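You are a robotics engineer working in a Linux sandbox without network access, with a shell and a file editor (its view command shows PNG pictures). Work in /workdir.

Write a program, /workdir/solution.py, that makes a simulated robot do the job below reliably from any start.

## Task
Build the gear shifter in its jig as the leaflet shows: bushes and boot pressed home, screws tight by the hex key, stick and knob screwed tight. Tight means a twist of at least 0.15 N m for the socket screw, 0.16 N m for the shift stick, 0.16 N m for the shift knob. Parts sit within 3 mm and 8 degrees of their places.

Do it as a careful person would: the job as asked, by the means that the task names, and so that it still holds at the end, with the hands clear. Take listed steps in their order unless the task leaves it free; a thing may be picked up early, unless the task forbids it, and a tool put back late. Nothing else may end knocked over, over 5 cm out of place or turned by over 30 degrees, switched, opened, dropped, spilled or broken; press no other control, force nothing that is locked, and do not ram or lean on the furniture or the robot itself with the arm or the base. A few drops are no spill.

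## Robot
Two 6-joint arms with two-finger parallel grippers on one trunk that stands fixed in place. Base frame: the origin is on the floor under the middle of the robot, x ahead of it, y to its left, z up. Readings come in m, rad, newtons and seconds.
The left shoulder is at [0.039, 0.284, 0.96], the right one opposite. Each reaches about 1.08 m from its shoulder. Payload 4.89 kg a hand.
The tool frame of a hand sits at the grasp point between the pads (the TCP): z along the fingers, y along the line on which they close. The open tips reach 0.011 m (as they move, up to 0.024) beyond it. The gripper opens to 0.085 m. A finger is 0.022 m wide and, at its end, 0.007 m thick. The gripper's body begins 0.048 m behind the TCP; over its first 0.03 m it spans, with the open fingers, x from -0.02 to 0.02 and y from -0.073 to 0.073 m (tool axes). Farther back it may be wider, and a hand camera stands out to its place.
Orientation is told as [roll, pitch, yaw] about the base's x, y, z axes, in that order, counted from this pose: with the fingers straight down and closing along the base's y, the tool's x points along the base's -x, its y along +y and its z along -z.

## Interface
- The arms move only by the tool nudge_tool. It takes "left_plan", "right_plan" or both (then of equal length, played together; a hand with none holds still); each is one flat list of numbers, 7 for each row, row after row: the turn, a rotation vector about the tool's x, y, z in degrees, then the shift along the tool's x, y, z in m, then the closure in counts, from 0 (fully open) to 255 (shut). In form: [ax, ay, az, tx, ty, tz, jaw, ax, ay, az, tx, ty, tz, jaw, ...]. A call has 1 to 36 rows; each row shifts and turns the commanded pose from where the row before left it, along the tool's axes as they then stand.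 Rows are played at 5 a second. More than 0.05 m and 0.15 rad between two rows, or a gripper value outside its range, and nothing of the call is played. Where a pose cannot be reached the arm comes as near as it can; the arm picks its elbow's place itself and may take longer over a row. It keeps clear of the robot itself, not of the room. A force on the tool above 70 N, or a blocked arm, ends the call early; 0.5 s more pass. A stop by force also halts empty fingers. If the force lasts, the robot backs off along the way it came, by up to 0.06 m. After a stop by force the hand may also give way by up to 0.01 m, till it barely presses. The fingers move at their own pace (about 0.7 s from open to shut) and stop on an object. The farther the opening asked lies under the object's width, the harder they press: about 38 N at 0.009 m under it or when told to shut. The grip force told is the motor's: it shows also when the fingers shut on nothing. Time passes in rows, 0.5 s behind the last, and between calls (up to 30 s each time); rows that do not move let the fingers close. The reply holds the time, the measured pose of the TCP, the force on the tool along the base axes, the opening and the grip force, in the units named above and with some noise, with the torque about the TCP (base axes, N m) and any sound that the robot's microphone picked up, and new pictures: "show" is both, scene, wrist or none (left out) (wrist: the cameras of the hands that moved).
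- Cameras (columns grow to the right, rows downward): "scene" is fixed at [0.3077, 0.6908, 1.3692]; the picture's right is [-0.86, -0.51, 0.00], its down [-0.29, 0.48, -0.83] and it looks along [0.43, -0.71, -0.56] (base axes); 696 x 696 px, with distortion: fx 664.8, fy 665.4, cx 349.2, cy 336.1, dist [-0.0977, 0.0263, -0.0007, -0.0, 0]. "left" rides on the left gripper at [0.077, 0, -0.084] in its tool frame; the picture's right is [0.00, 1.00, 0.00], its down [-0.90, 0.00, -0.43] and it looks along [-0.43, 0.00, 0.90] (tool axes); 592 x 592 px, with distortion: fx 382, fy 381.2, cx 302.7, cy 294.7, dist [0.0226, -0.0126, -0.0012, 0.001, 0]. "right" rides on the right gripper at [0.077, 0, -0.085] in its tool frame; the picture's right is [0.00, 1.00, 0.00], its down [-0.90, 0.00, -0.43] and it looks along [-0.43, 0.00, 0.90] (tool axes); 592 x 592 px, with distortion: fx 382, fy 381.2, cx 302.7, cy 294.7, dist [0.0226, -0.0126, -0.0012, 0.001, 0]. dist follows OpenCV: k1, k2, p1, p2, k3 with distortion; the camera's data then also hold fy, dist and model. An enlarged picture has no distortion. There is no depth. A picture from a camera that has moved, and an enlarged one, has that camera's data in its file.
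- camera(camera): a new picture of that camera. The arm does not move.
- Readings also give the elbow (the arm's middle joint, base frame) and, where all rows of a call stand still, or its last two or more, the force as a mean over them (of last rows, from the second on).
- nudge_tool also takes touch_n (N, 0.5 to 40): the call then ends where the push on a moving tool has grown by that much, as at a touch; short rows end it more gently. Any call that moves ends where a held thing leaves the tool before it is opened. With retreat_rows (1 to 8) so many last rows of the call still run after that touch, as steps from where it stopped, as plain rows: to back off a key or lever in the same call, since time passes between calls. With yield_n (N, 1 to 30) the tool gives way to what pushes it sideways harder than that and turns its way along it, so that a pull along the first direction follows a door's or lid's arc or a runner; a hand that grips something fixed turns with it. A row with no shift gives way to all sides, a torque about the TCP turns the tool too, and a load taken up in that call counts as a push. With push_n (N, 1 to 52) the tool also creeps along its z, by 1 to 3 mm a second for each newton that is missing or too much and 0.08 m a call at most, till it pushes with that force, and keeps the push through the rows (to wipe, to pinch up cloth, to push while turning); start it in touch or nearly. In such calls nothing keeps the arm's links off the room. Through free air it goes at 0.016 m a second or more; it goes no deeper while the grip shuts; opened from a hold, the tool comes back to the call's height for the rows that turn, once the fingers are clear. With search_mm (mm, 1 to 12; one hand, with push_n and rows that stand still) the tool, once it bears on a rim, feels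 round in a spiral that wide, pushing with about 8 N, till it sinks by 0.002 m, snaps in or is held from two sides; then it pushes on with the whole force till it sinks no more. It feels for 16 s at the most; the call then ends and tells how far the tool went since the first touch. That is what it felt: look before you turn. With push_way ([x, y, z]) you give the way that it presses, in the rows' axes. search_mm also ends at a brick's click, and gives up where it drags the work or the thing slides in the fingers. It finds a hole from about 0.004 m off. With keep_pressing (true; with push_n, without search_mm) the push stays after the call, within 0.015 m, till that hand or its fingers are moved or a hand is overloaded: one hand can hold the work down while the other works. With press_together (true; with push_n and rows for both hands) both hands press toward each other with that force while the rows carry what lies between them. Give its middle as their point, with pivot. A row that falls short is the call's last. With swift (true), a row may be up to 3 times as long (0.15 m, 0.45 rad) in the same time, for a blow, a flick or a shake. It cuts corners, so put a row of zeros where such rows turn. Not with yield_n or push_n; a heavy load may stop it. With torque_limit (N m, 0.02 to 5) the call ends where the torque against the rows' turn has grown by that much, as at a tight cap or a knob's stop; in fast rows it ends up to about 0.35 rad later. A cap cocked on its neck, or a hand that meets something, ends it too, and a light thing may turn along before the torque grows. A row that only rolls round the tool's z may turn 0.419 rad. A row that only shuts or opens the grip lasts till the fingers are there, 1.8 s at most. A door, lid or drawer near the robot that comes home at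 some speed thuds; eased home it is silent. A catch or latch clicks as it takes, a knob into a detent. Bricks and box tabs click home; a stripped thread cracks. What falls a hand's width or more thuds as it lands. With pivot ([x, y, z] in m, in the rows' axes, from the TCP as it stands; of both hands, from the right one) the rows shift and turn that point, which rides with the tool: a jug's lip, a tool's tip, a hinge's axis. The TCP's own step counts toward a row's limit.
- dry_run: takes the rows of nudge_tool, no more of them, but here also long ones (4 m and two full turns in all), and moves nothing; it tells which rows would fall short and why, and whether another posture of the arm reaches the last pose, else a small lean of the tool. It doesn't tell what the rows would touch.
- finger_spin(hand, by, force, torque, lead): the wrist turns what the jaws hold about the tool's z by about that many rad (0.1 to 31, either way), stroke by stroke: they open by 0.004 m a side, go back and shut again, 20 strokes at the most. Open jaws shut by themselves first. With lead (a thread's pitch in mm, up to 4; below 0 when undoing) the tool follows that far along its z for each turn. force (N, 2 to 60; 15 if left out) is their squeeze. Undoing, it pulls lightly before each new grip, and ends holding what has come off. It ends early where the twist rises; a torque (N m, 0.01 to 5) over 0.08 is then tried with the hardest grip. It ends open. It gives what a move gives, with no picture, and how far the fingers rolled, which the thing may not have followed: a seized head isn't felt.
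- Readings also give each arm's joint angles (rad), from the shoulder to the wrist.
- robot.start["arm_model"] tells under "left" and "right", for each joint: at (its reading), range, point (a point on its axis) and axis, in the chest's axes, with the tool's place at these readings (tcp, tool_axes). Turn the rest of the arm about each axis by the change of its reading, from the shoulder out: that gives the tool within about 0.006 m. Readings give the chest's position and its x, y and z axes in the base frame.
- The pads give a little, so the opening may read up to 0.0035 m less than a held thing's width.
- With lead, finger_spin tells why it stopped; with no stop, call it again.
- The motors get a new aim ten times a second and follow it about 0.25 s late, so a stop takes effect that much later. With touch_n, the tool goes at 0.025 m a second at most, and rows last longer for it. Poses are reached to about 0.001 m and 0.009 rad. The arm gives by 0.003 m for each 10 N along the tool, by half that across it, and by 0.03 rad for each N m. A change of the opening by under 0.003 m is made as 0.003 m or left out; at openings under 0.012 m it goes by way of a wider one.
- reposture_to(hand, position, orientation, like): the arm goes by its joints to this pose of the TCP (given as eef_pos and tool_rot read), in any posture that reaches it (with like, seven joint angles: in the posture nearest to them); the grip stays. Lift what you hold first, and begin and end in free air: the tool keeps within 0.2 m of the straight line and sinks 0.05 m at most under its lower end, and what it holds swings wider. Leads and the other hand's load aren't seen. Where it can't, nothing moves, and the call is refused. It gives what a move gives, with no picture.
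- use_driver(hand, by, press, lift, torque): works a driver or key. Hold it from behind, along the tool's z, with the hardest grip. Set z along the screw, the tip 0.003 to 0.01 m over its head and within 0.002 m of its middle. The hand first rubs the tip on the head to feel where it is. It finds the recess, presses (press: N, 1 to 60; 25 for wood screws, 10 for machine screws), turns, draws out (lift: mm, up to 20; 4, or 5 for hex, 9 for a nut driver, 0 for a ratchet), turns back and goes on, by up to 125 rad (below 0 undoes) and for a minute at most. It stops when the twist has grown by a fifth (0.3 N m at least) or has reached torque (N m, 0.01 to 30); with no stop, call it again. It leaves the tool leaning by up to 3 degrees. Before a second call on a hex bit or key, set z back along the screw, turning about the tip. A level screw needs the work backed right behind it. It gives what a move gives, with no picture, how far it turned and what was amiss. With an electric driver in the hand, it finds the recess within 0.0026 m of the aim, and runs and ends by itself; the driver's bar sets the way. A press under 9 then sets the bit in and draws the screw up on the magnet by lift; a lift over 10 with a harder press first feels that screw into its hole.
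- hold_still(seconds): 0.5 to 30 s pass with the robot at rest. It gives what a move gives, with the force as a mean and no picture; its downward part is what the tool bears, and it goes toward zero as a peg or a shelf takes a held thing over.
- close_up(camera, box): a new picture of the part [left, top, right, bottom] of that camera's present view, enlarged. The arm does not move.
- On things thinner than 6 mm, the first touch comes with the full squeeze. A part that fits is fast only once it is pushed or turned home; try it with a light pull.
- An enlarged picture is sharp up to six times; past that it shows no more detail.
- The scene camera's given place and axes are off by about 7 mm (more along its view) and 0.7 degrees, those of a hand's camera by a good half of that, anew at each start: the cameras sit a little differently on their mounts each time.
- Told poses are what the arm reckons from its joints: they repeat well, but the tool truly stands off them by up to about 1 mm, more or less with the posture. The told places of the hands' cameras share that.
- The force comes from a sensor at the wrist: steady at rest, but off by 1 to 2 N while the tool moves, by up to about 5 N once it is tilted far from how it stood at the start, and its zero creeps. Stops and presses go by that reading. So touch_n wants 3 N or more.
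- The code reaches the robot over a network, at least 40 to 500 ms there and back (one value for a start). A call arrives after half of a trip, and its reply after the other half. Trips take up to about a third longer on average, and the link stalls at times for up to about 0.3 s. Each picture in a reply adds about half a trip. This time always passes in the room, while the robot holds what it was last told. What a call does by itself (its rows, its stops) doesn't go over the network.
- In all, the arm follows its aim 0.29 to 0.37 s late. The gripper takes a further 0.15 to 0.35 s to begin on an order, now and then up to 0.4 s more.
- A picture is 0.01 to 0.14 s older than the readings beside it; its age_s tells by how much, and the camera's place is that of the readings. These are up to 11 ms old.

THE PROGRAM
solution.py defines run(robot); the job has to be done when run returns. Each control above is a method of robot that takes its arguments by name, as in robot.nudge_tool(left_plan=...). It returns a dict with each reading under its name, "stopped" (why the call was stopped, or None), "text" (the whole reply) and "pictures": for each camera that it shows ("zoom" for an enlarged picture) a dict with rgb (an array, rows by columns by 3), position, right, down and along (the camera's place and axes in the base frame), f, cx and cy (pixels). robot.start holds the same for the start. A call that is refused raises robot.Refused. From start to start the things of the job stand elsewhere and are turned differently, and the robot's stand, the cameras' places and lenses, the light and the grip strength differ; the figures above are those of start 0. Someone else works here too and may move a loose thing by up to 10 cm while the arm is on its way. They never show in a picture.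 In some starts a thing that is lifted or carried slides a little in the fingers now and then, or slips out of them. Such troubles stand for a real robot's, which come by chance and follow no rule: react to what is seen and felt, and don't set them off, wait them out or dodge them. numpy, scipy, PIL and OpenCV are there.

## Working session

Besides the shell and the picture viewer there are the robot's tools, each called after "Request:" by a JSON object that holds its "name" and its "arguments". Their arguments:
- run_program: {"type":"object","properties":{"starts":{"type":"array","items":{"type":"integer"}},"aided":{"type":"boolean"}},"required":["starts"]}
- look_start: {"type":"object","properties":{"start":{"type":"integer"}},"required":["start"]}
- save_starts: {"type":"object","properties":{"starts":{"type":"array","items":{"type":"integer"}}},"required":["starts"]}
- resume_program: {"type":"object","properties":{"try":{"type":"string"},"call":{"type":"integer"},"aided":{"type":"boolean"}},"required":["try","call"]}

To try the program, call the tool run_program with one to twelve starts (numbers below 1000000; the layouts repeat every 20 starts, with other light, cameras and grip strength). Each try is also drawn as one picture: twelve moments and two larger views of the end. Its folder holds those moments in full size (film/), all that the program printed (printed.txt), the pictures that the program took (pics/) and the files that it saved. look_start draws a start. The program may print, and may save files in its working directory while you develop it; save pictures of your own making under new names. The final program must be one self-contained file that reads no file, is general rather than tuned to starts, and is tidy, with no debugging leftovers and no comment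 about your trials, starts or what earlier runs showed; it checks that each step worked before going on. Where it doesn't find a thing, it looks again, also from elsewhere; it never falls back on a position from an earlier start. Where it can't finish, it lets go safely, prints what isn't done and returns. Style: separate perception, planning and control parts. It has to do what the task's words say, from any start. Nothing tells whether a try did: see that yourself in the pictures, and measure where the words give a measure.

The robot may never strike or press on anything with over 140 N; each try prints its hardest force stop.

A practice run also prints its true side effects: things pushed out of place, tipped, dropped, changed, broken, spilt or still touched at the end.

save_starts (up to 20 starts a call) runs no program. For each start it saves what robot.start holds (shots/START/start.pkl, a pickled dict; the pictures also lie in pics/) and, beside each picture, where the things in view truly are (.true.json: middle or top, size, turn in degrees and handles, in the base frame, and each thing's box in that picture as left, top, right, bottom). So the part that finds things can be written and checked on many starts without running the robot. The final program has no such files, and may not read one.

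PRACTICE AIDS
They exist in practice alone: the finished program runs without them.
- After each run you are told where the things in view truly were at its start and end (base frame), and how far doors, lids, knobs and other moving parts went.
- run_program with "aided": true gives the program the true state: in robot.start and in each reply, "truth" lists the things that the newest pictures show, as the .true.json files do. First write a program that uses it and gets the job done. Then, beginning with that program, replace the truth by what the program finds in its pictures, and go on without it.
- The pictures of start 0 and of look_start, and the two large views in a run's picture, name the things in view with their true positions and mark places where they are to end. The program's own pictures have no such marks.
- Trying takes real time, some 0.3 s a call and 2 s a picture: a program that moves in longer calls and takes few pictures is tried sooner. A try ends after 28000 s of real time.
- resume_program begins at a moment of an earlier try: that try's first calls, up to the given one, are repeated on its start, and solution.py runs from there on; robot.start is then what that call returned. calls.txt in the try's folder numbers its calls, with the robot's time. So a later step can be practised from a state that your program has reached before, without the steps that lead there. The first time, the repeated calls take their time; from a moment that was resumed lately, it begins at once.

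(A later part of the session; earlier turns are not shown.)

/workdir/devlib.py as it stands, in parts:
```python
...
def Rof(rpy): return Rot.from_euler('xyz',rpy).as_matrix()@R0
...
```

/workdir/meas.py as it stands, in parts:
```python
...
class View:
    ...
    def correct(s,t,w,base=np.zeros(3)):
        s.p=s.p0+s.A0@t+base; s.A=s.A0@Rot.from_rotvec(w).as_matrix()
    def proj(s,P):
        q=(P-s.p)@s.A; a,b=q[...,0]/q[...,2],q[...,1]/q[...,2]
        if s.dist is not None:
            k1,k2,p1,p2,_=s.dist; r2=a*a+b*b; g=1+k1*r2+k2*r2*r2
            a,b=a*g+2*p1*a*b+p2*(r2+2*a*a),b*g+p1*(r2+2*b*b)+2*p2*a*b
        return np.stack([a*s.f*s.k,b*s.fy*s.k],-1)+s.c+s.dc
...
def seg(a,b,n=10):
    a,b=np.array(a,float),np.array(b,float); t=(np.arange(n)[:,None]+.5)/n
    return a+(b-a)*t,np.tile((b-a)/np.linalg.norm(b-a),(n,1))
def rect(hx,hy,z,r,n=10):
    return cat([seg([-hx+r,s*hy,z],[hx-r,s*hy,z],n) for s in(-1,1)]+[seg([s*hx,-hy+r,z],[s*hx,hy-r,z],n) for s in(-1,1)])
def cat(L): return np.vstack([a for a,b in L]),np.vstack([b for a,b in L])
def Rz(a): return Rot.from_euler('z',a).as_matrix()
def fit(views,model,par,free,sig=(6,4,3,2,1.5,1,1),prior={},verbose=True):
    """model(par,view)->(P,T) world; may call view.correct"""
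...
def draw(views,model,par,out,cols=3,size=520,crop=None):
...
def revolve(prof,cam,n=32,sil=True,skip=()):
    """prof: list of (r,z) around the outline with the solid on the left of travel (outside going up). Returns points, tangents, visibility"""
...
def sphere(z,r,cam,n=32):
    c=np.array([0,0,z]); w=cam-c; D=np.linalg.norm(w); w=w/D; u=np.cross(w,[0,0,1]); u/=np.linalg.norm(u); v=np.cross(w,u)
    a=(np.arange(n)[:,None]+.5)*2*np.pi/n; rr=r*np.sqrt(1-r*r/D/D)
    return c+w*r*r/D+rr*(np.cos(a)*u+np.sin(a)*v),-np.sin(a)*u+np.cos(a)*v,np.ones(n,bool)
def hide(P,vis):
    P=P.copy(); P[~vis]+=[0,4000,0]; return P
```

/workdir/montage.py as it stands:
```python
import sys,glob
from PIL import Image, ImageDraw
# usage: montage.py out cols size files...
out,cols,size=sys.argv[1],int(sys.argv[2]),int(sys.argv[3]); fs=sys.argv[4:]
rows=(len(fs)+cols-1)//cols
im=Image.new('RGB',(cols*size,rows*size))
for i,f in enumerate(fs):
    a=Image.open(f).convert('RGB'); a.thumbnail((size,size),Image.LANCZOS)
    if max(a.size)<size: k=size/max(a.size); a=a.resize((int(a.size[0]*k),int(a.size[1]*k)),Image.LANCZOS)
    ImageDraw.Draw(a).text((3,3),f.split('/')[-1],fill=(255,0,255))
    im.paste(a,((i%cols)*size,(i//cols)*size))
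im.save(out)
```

Request:
{"name": "run_program", "arguments": {"starts": [2,13,15], "aided": true}}

```text
start 2: the program ran to its end; ended at 31 s after 20 calls; force stops 0; side effects: none; picture: runs/005_start2/film.png
truly, at the start (base frame, m): dowel pin middle [0.836, -0.218, 0.767], turned -112.0 degrees; dowel pin middle [0.824, -0.25, 0.767], turned -112.0 degrees; white pivot cup middle [0.707, -0.042, 0.748], turned -115.0 degrees; blue pivot cap middle [0.908, 0.409, 0.747], turned -139.0 degrees; ball lever middle [0.738, -0.136, 0.79], turned -92.0 degrees; brass thrust ring middle [0.733, -0.338, 0.785], turned -112.0 degrees; red collar middle [0.837, 0.257, 0.756], turned -104.0 degrees; retainer plate middle [0.684, 0.052, 0.747], turned -130.0 degrees; yellow mount bush middle [0.784, -0.208, 0.773], turned -112.0 degrees; yellow mount bush middle [0.766, -0.254, 0.773], turned -112.0 degrees; socket screw middle [0.801, -0.295, 0.77], turned -112.0 degrees; socket screw middle [0.789, -0.328, 0.77], turned -112.0 degrees; socket screw middle [0.776, -0.36, 0.77], turned -112.0 degrees; socket screw middle [0.763, -0.393, 0.77], turned -112.0 degrees; dust boot middle [0.743, 0.223, 0.752], turned -53.0 degrees; shift stick middle [0.865, -0.299, 0.816], turned -112.0 degrees
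truly, at the end (base frame, m): dowel pin middle [0.836, -0.218, 0.767], turned -112.0 degrees; dowel pin middle [0.824, -0.25, 0.767], turned -112.0 degrees; white pivot cup middle [0.707, -0.042, 0.748], turned -115.0 degrees; blue pivot cap middle [0.908, 0.409, 0.747], turned -139.0 degrees; ball lever middle [0.738, -0.136, 0.79], turned -92.0 degrees; brass thrust ring middle [0.733, -0.338, 0.785], turned -112.0 degrees; red collar middle [0.837, 0.257, 0.756], turned -104.0 degrees; retainer plate middle [0.684, 0.052, 0.747], turned -130.0 degrees; yellow mount bush middle [0.784, -0.208, 0.773], turned -112.0 degrees; yellow mount bush middle [0.766, -0.254, 0.773], turned -112.0 degrees; socket screw middle [0.801, -0.295, 0.77], turned -112.0 degrees; socket screw middle [0.789, -0.328, 0.77], turned -112.0 degrees; socket screw middle [0.776, -0.36, 0.77], turned -112.0 degrees; socket screw middle [0.763, -0.393, 0.77], turned -112.0 degrees; dust boot middle [0.743, 0.223, 0.752], turned -53.0 degrees; shift stick middle [0.865, -0.299, 0.816], turned -112.0 degrees

start 13: the program ran to its end; ended at 15 s after 9 calls; force stops 0; side effects: none; picture: runs/005_start13/film.png
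truly, at the start (base frame, m): dowel pin middle [0.871, -0.22, 0.767], turned -83.0 degrees; dowel pin middle [0.875, -0.255, 0.767], turned -83.0 degrees; white pivot cup middle [0.647, 0.047, 0.748], turned -62.0 degrees; blue pivot cap middle [0.945, 0.068, 0.747], turned -146.0 degrees; ball lever middle [0.899, 0.092, 0.756], turned -133.0 degrees; brass thrust ring middle [0.837, -0.375, 0.785], turned -83.0 degrees; red collar middle [0.912, 0.304, 0.756], turned -160.0 degrees; retainer plate middle [0.863, 0.197, 0.747], turned 172.0 degrees; yellow mount bush middle [0.821, -0.237, 0.773], turned -83.0 degrees; yellow mount bush middle [0.827, -0.286, 0.773], turned -83.0 degrees; socket screw middle [0.877, -0.305, 0.77], turned -83.0 degrees; socket screw middle [0.881, -0.34, 0.77], turned -83.0 degrees; socket screw middle [0.886, -0.375, 0.77], turned -83.0 degrees; socket screw middle [0.89, -0.409, 0.77], turned -83.0 degrees; dust boot middle [0.753, 0.267, 0.752], turned 140.0 degrees; shift stick middle [0.934, -0.278, 0.816], turned -83.0 degrees
truly, at the end (base frame, m): dowel pin middle [0.871, -0.22, 0.767], turned -83.0 degrees; dowel pin middle [0.875, -0.255, 0.767], turned -83.0 degrees; white pivot cup middle [0.647, 0.047, 0.748], turned -62.0 degrees; blue pivot cap middle [0.945, 0.068, 0.747], turned -146.0 degrees; ball lever middle [0.899, 0.092, 0.756], turned -133.0 degrees; brass thrust ring middle [0.837, -0.375, 0.785], turned -83.0 degrees; red collar middle [0.912, 0.304, 0.756], turned -160.0 degrees; retainer plate middle [0.863, 0.197, 0.747], turned 172.0 degrees; yellow mount bush middle [0.821, -0.237, 0.773], turned -83.0 degrees; yellow mount bush middle [0.827, -0.286, 0.773], turned -83.0 degrees; socket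 screw middle [0.877, -0.305, 0.77], turned -83.0 degrees; socket screw middle [0.881, -0.34, 0.77], turned -83.0 degrees; socket screw middle [0.886, -0.375, 0.77], turned -83.0 degrees; socket screw middle [0.89, -0.409, 0.77], turned -83.0 degrees; dust boot middle [0.753, 0.267, 0.752], turned 140.0 degrees; shift stick middle [0.934, -0.278, 0.816], turned -83.0 degrees

start 15: the program ran to its end; ended at 19 s after 9 calls; force stops 0; side effects: none; picture: runs/005_start15/film.png
truly, at the start (base frame, m): dowel pin middle [0.756, -0.181, 0.767], turned -74.0 degrees; dowel pin middle [0.766, -0.214, 0.767], turned -74.0 degrees; white pivot cup middle [0.863, 0.33, 0.748], turned 37.0 degrees; blue pivot cap middle [0.932, 0.155, 0.747], turned 172.0 degrees; ball lever middle [0.664, 0.007, 0.751], turned 75.0 degrees; brass thrust ring middle [0.748, -0.339, 0.785], turned -74.0 degrees; red collar middle [0.66, -0.058, 0.756], turned -11.0 degrees; retainer plate middle [0.687, 0.111, 0.747], turned -74.0 degrees; yellow mount bush middle [0.709, -0.205, 0.773], turned -74.0 degrees; yellow mount bush middle [0.723, -0.253, 0.773], turned -74.0 degrees; socket screw middle [0.776, -0.264, 0.77], turned -74.0 degrees; socket screw middle [0.786, -0.297, 0.77], turned -74.0 degrees; socket screw middle [0.795, -0.331, 0.77], turned -74.0 degrees; socket screw middle [0.805, -0.364, 0.77], turned -74.0 degrees; dust boot middle [0.834, 0.2, 0.752], turned -8.0 degrees; shift stick middle [0.828, -0.228, 0.816], turned -74.0 degrees
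truly, at the end (base frame, m): dowel pin middle [0.756, -0.181, 0.767], turned -74.0 degrees; dowel pin middle [0.766, -0.214, 0.767], turned -74.0 degrees; white pivot cup middle [0.863, 0.33, 0.748], turned 37.0 degrees; blue pivot cap middle [0.932, 0.155, 0.747], turned 172.0 degrees; ball lever middle [0.664, 0.007, 0.751], turned 75.0 degrees; brass thrust ring middle [0.748, -0.339, 0.785], turned -74.0 degrees; red collar middle [0.66, -0.058, 0.756], turned -11.0 degrees; retainer plate middle [0.687, 0.111, 0.747], turned -74.0 degrees; yellow mount bush middle [0.709, -0.205, 0.773], turned -74.0 degrees; yellow mount bush middle [0.723, -0.253, 0.773], turned -74.0 degrees; socket screw middle [0.776, -0.264, 0.77], turned -74.0 degrees; socket screw middle [0.786, -0.297, 0.77], turned -74.0 degrees; socket screw middle [0.795, -0.331, 0.77], turned -74.0 degrees; socket screw middle [0.805, -0.364, 0.77], turned -74.0 degrees; dust boot middle [0.834, 0.2, 0.752], turned -8.0 degrees; shift stick middle [0.828, -0.228, 0.816], turned -74.0 degrees
```

```bash
cd /workdir; for d in $(ls -d runs/* | tail -3); do echo $d; head -1 $d/log.txt; tail -1 $d/log.txt; ls $d/pics/*.png | xargs -n1 basename | tr '\n' ' '; done
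```

```text
runs/005_start13
1798347455.0096765
1798347490.1048245
000_left.png 000_right.png 000_scene.png 001_right.png 002_left.png 005_left.png 006_zoom.png 007_left.png 009_zoom.png 010_left.png 011_zoom.png runs/005_start15
1798347455.1960528
1798347494.1433818
000_left.png 000_right.png 000_scene.png 001_right.png 002_left.png 005_left.png 007_zoom.png 008_left.png 009_zoom.png 010_left.png 012_zoom.png runs/005_start2
1798347454.2638233
1798347527.2173367
000_left.png 000_right.png 000_scene.png 001_right.png 002_zoom.png 003_right.png 004_zoom.png 005_right.png 007_zoom.png 008_right.png 009_zoom.png 010_right.png 012_zoom.png 013_right.png 014_zoom.png 015_right.png 017_zoom.png 019_left.png 022_left.png 023_right.png 025_left.png 
```

```bash
cd /workdir; p=runs/005_start2/pics; python3 montage.py view/a.png 4 400 $p/002_zoom.png $p/004_zoom.png $p/007_zoom.png $p/009_zoom.png $p/012_zoom.png $p/017_zoom.png $p/019_left.png $p/022_left.png $p/025_left.png $p/023_right.png runs/005_start13/pics/006_zoom.png runs/005_start13/pics/009_zoom.png runs/005_start15/pics/007_zoom.png runs/005_start15/pics/009_zoom.png runs/005_start15/pics/001_right.png runs/005_start15/pics/002_left.png
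```

```text
(no output)
```

View /workdir/view/a.png

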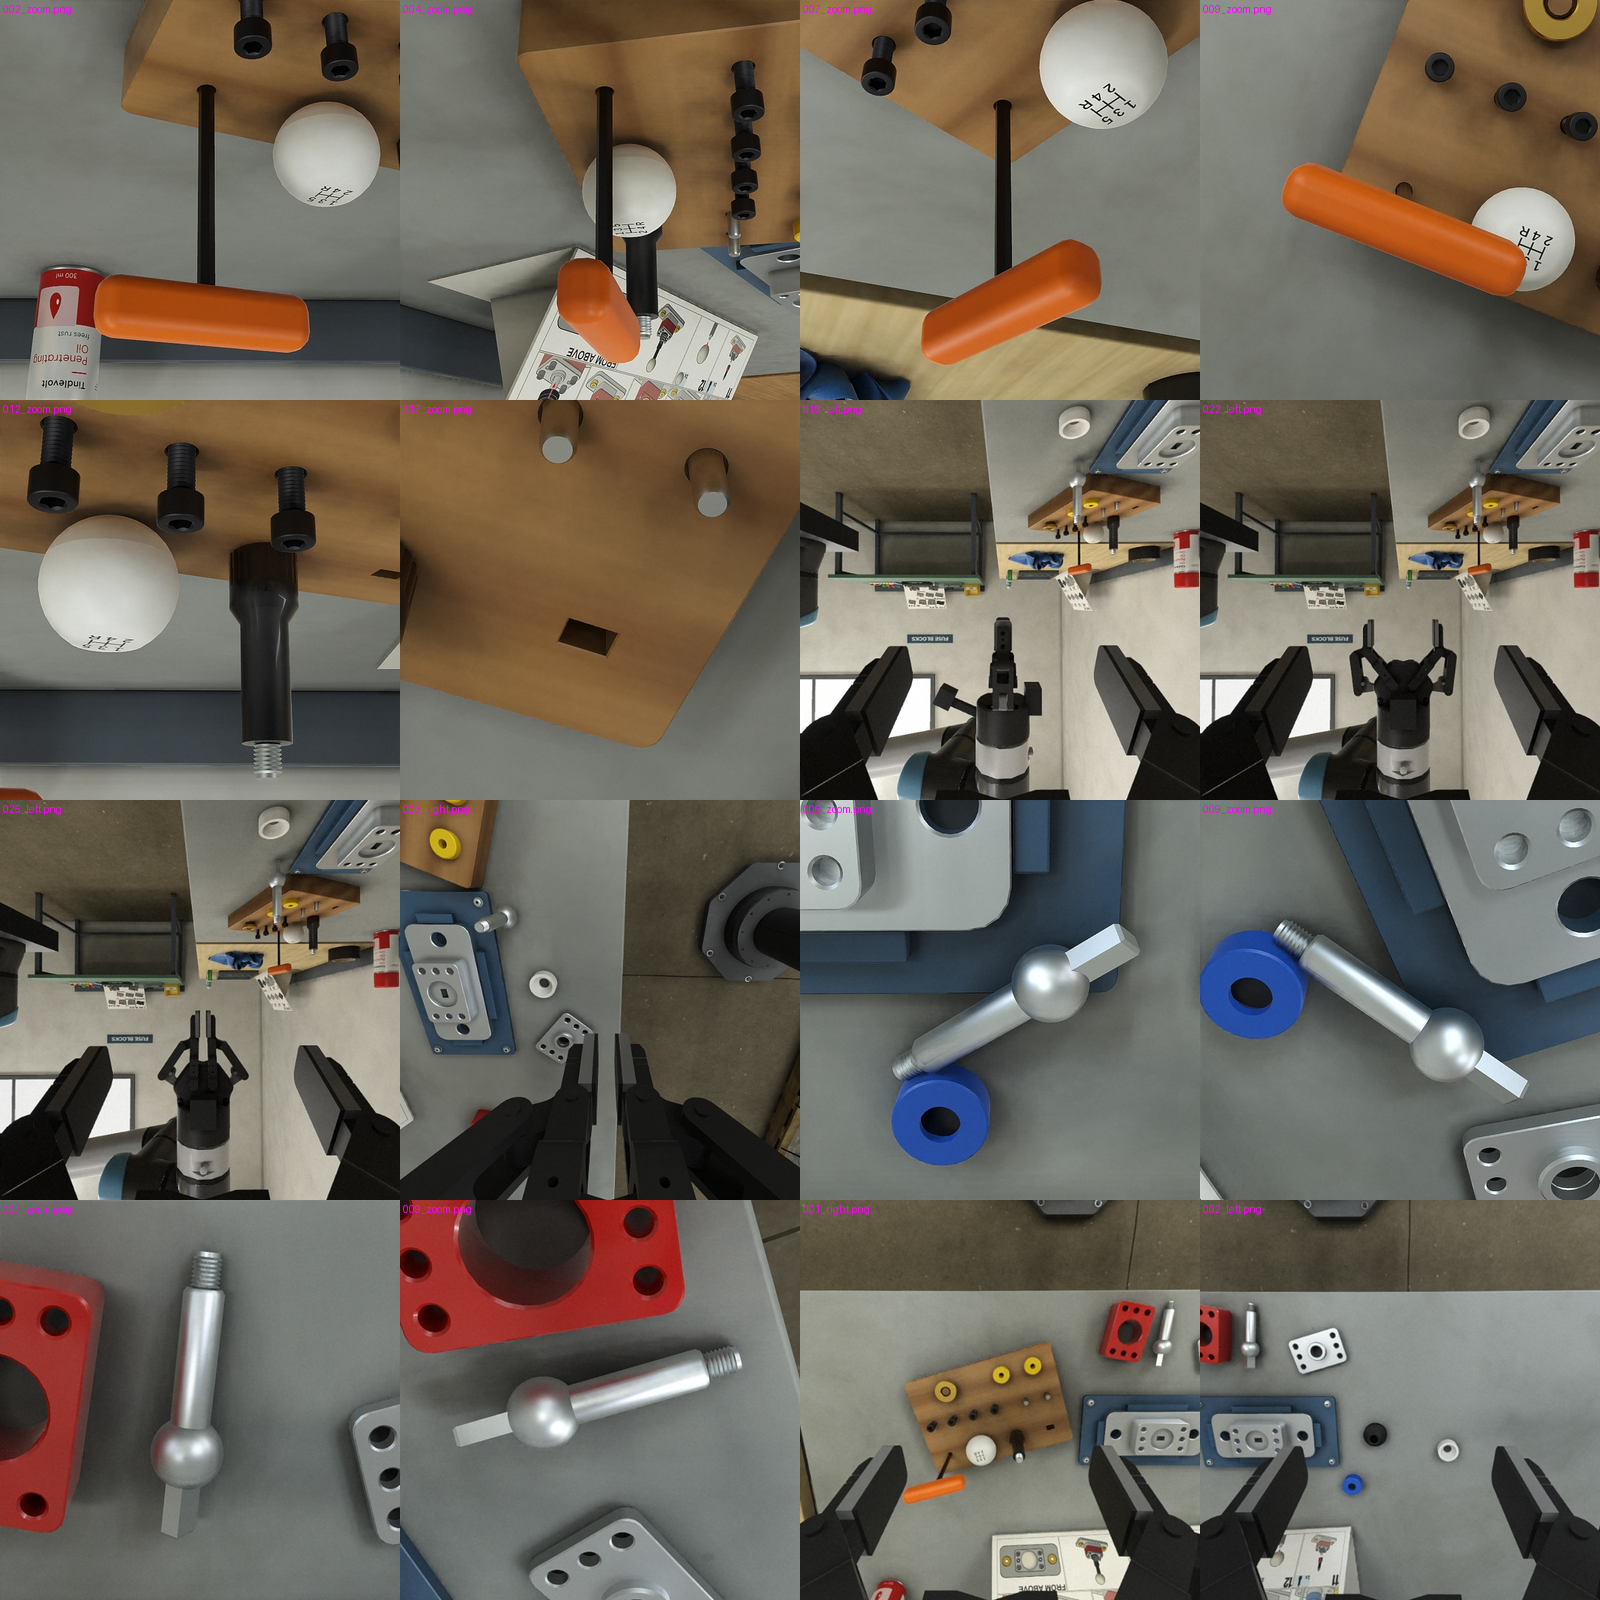

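```bash
cd /workdir; cat > m5.py <<'E'
from meas import *
import pickle,sys
B=pickle.load(open('base.pkl','rb'))
def mk(run,i,parts):
    v=View('runs/%s/pics/%03d_zoom.png'%(run,i)); v.parts=parts; v.vis=None
    v.correct(np.array([B['tx'],B['ty'],B['tz']])/1000,np.radians([B['wx'],B['wy'],B['wz']])); return v
a,b='003_start2','005_start2'
V=[mk(a,32,'out kn st ri bu sc pi sl'),mk(a,34,'out kn st ri bu sc pi sl'),mk(a,36,'st kn'),mk(a,38,'bu pi sl'),mk(a,39,'ri sc'),mk(a,42,'le'),mk(a,45,'le'),mk(b,2,'ke kn'),mk(b,7,'ke kn'),mk(b,9,'ke'),mk(b,12,'st kn'),mk(b,17,'sl pi out')]
def rbox(h,r,c,cam,n=48):
    w=cam-c; w=w/np.linalg.norm(w); u=np.cross(w,[1,0,0]); u/=np.linalg.norm(u); v=np.cross(u,w); L=[]
    for s in(-1,1):
        for x in np.linspace(-1,1,10):
            N=s*u; P=c+np.array([x*(h[0]-r),*(np.sign(N[1:])*(h[1:]-r))]); d=cam-P; d/=np.linalg.norm(d); L.append((P+r*N,np.array([1.,0,0])))
        for q in(-.8,-.4,.4,.8):
            N=s*v*np.cos(q)+u*np.sin(q); P=c+np.sign(N)*(h-r); d=cam-P; d/=np.linalg.norm(d); N=N-d*(N@d); N/=np.linalg.norm(N); L.append((P+r*N,np.cross(N,d)))
    return np.array([x for x,y in L]),np.array([y for x,y in L]),np.ones(len(L),bool)
def model(p,v):
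    R=Rz(np.radians(p['yaw'])); o=np.array([p['x'],p['y'],p['z']]); cam=R.T@(v.p*1000-o); L=[]
    def add(f,c):
        P,T,vis=f(cam-c); L.append((P+c,T,vis))
    def plain(x): return lambda cam:(*x,np.ones(len(x[0]),bool))
    A=np.array
    for n in v.parts.split():
        if n=='out': add(plain(rect(p['ox'],p['oy'],0,12)),A([p['ocx'],p['ocy'],0]))
        if n=='sl': add(plain(rect(p['slw'],p['slh'],0,.5)),A([p['slx'],p['sly'],0]))
        if n=='kn': add(lambda c:sphere(p['knz'],p['knr'],c),A([p['knx'],p['kny'],0]))
        if n=='st': add(lambda c:revolve([(13,0),(13,p['s1']),(p['sr'],p['s2']),(p['sr'],p['s3']),(4.8,p['s3']),(4.8,83),(p['s4'],84),(0,84)],c),A([p['stx'],p['sty'],0]))
        if n=='ri': add(lambda c:revolve([(17,8),(17,14-p['rc']),(17-p['rc'],14),(p['rr']+p['rc'],14),(p['rr'],14-p['rc'])],c),A([12.5,-48,0]))
        if n=='bu':
            for x in(-127.5,-77.5): add(lambda c:revolve([(13,0),(13,p['bh']-p['bc']),(13-p['bc'],p['bh']),(p['br'],p['bh'])],c),A([x,-48,0]))
        if n=='sc':
            for x in(-52.5,-17.5,17.5,52.5): add(lambda c:revolve([(6.5,p['c0']),(6.5,p['ch']-p['cc']),(6.5-p['cc'],p['ch']),(0,p['ch'])],c),A([x,0,0]))
        if n=='pi':
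            for x in(-137.5,-102.5): add(lambda c:revolve([(4,0),(4,16-p['pc']),(p['pr'],16),(0,16)],c),A([x,4,0]))
        if n=='ke':
            add(lambda c:rbox(A([p['kl'],p['kw'],p['kh']]),p['kr'],A([0,0,p['kz']]),c),A([p['kx'],p['ky'],0]))
            add(lambda c:revolve([(p['ks'],2),(p['ks'],70)],c,skip=(0,1)),A([p['kx'],p['ky'],0]))
        if n=='le':
            R=Rz(np.radians(p['lyaw'])); o=A([p['lx'],p['ly'],740]); cam=R.T@(v.p*1000-o)
            add(lambda c:sphere(p['lbz'],13,c),A([0,0,0]))
            add(lambda c:revolve([(7,45),(7,p['l1']-.6),(6.4,p['l1']),(4.8,p['l1']),(4.8,p['l2']-1),(p['l3'],p['l2']),(0,p['l2'])],c,skip=(0,)),A([0,0,0]))
            add(plain(cat([seg([s*p['lw'],t*p['lt'],2],[s*p['lw'],t*p['lt'],15]) for s in(-1,1) for t in(-1,1)])),A([0,0,0]))
    P,T,vis=[np.concatenate(x) for x in zip(*L)]
    if v.vis is None: v.vis=vis
    return hide(P@R.T+o,v.vis)/1000,T@R.T
par=dict(x=782.3,y=-344,z=774,yaw=-112,ox=120,oy=82,ocx=-42.5,ocy=5,slw=6.5,slh=4,slx=-131.5,sly=57.5,knz=21,knr=22,knx=-12.5,kny=58,s1=19,s2=25,sr=9,s3=72,s4=3.8,stx=-72.5,sty=60,rc=.6,rr=7.3,bh=10,bc=.8,br=4,c0=15,ch=23,cc=.6,pc=1.5,pr=3,kl=36,kw=8,kh=9,kr=5,kz=100,kx=45,ky=60,ks=3.2,
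 lyaw=-92,lx=738,ly=-136,lbz=30,l1=89,l2=101,l3=3.8,lw=6,lt=3.5)
par=fit(V,model,par,['x','y','z','yaw','kx','ky','kz','kl','kh','kw','lx','ly','knx','kny','knz','knr','slx','sly'],sig=(16,12,8,6),verbose=False,prior={'z':(774,.1)})
par=fit(V,model,par,list(par),sig=(8,6,4,3,2,1.5))
draw([V[i] for i in (0,2,5,7,8,9,3,4)],model,par,'view/a.png',cols=4,size=400)
E
time python3 m5.py
```

```text
rms px 0.503 support 0.504 {'x': 781.46, 'y': -343.13, 'z': 772.27, 'yaw': -111.58, 'ox': 120.04, 'oy': 84.08, 'ocx': -42.32, 'ocy': 7.91, 'slw': 6.58, 'slh': 4.07, 'slx': -130.51, 'sly': 60.53, 'knz': 22.05, 'knr': 23.99, 'knx': -12.41, 'kny': 58.03, 's1': 20.34, 's2': 28.38, 'sr': 8.94, 's3': 72.21, 's4': 4.06, 'stx': -72.6, 'sty': 60.49, 'rc': 0.1, 'rr': 7.56, 'bh': 9.62, 'bc': 0.14, 'br': 4.01, 'c0': 15.34, 'ch': 23.05, 'cc': 0.01, 'pc': 0.43, 'pr': 3.08, 'kl': 41.85, 'kw': 8.85, 'kh': 10.87, 'kr': 7.0, 'kz': 101.91, 'kx': 45.38, 'ky': 60.06, 'ks': 3.4, 'lyaw': -91.9, 'lx': 737.5, 'ly': -135.42, 'lbz': 29.79, 'l1': 88.65, 'l2': 101.05, 'l3': 2.88, 'lw': 6.08, 'lt': 3.53}
real	0m34.655s
user	0m38.800s
sys	0m0.218s
```

View /workdir/view/a.png

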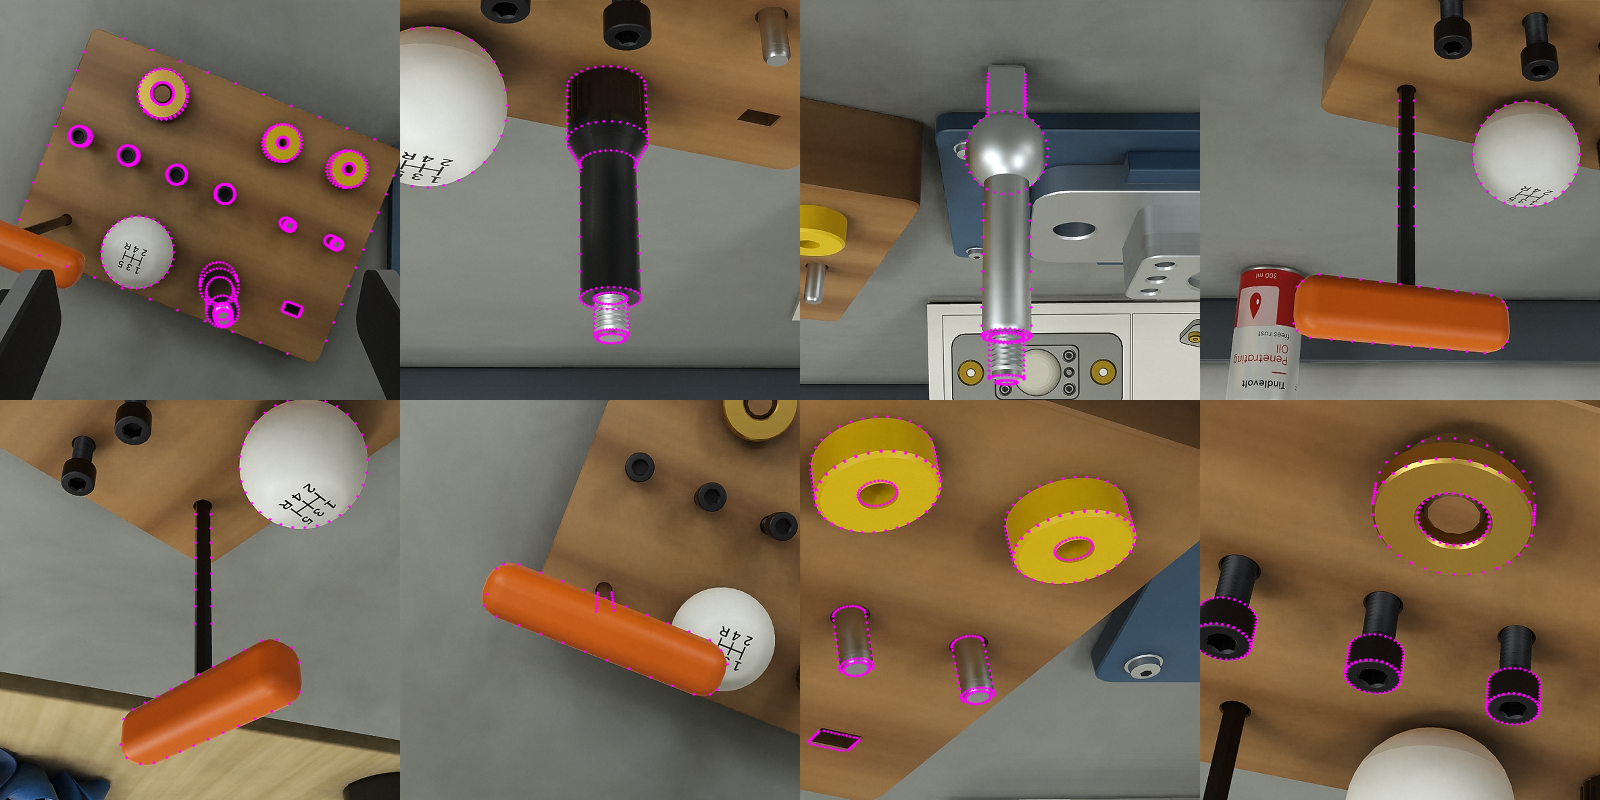

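```bash
cd /workdir; cat > m6.py <<'E'
from meas import *
import pickle
from devlib import Rof
L=pickle.load(open('runs/005_start2/log.pkl','rb'))
ims=[]
for k,(i,ax) in enumerate(((19,0),(22,1),(25,1))):
    v=View('runs/005_start2/pics/%03d_left.png'%i); v.correct(np.array([.74,-.82,-.16])/1000,np.radians([-.16,.09,.37]))
    q=[q for n,kw,q,t in L if 'left' in q['pictures']][k]
    q=q if 'right_eef_pos' in q else last
    last=[q2 for n,kw,q2,t in L if 'right_eef_pos' in q2][-2 if k else -3] if k else q
    q=[q2 for n,kw,q2,t in L if 'right_eef_pos' in q2][(-3,-2,-1)[k]]
    R=Rof(q['right_tool_rot']); p=np.array(q['right_eef_pos'])
    a,z=np.meshgrid(np.arange(-120,120,.5),np.arange(-230,40,.5))
    P=p+(a[...,None]*R[:,ax]+z[...,None]*R[:,2])/1000
    uv=v.proj(P).astype('f4'); im=cv2.remap((255*(v.rgb/255)**.55).astype('u1'),uv[...,0],uv[...,1],cv2.INTER_CUBIC)
    for g in range(-100,101,20): cv2.line(im,((g+120)*2,0),((g+120)*2,539),(255,0,0) if g==0 else (0,200,255),1)
    for g in range(-220,41,20): cv2.line(im,(0,(g+230)*2),(479,(g+230)*2),(255,0,0) if g==0 else (0,200,255),1)
    ims.append(im)
cv2.imwrite('view/b.png',np.hstack(ims)[...,::-1])
E
python3 m6.py
```

```text
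(no output)
```

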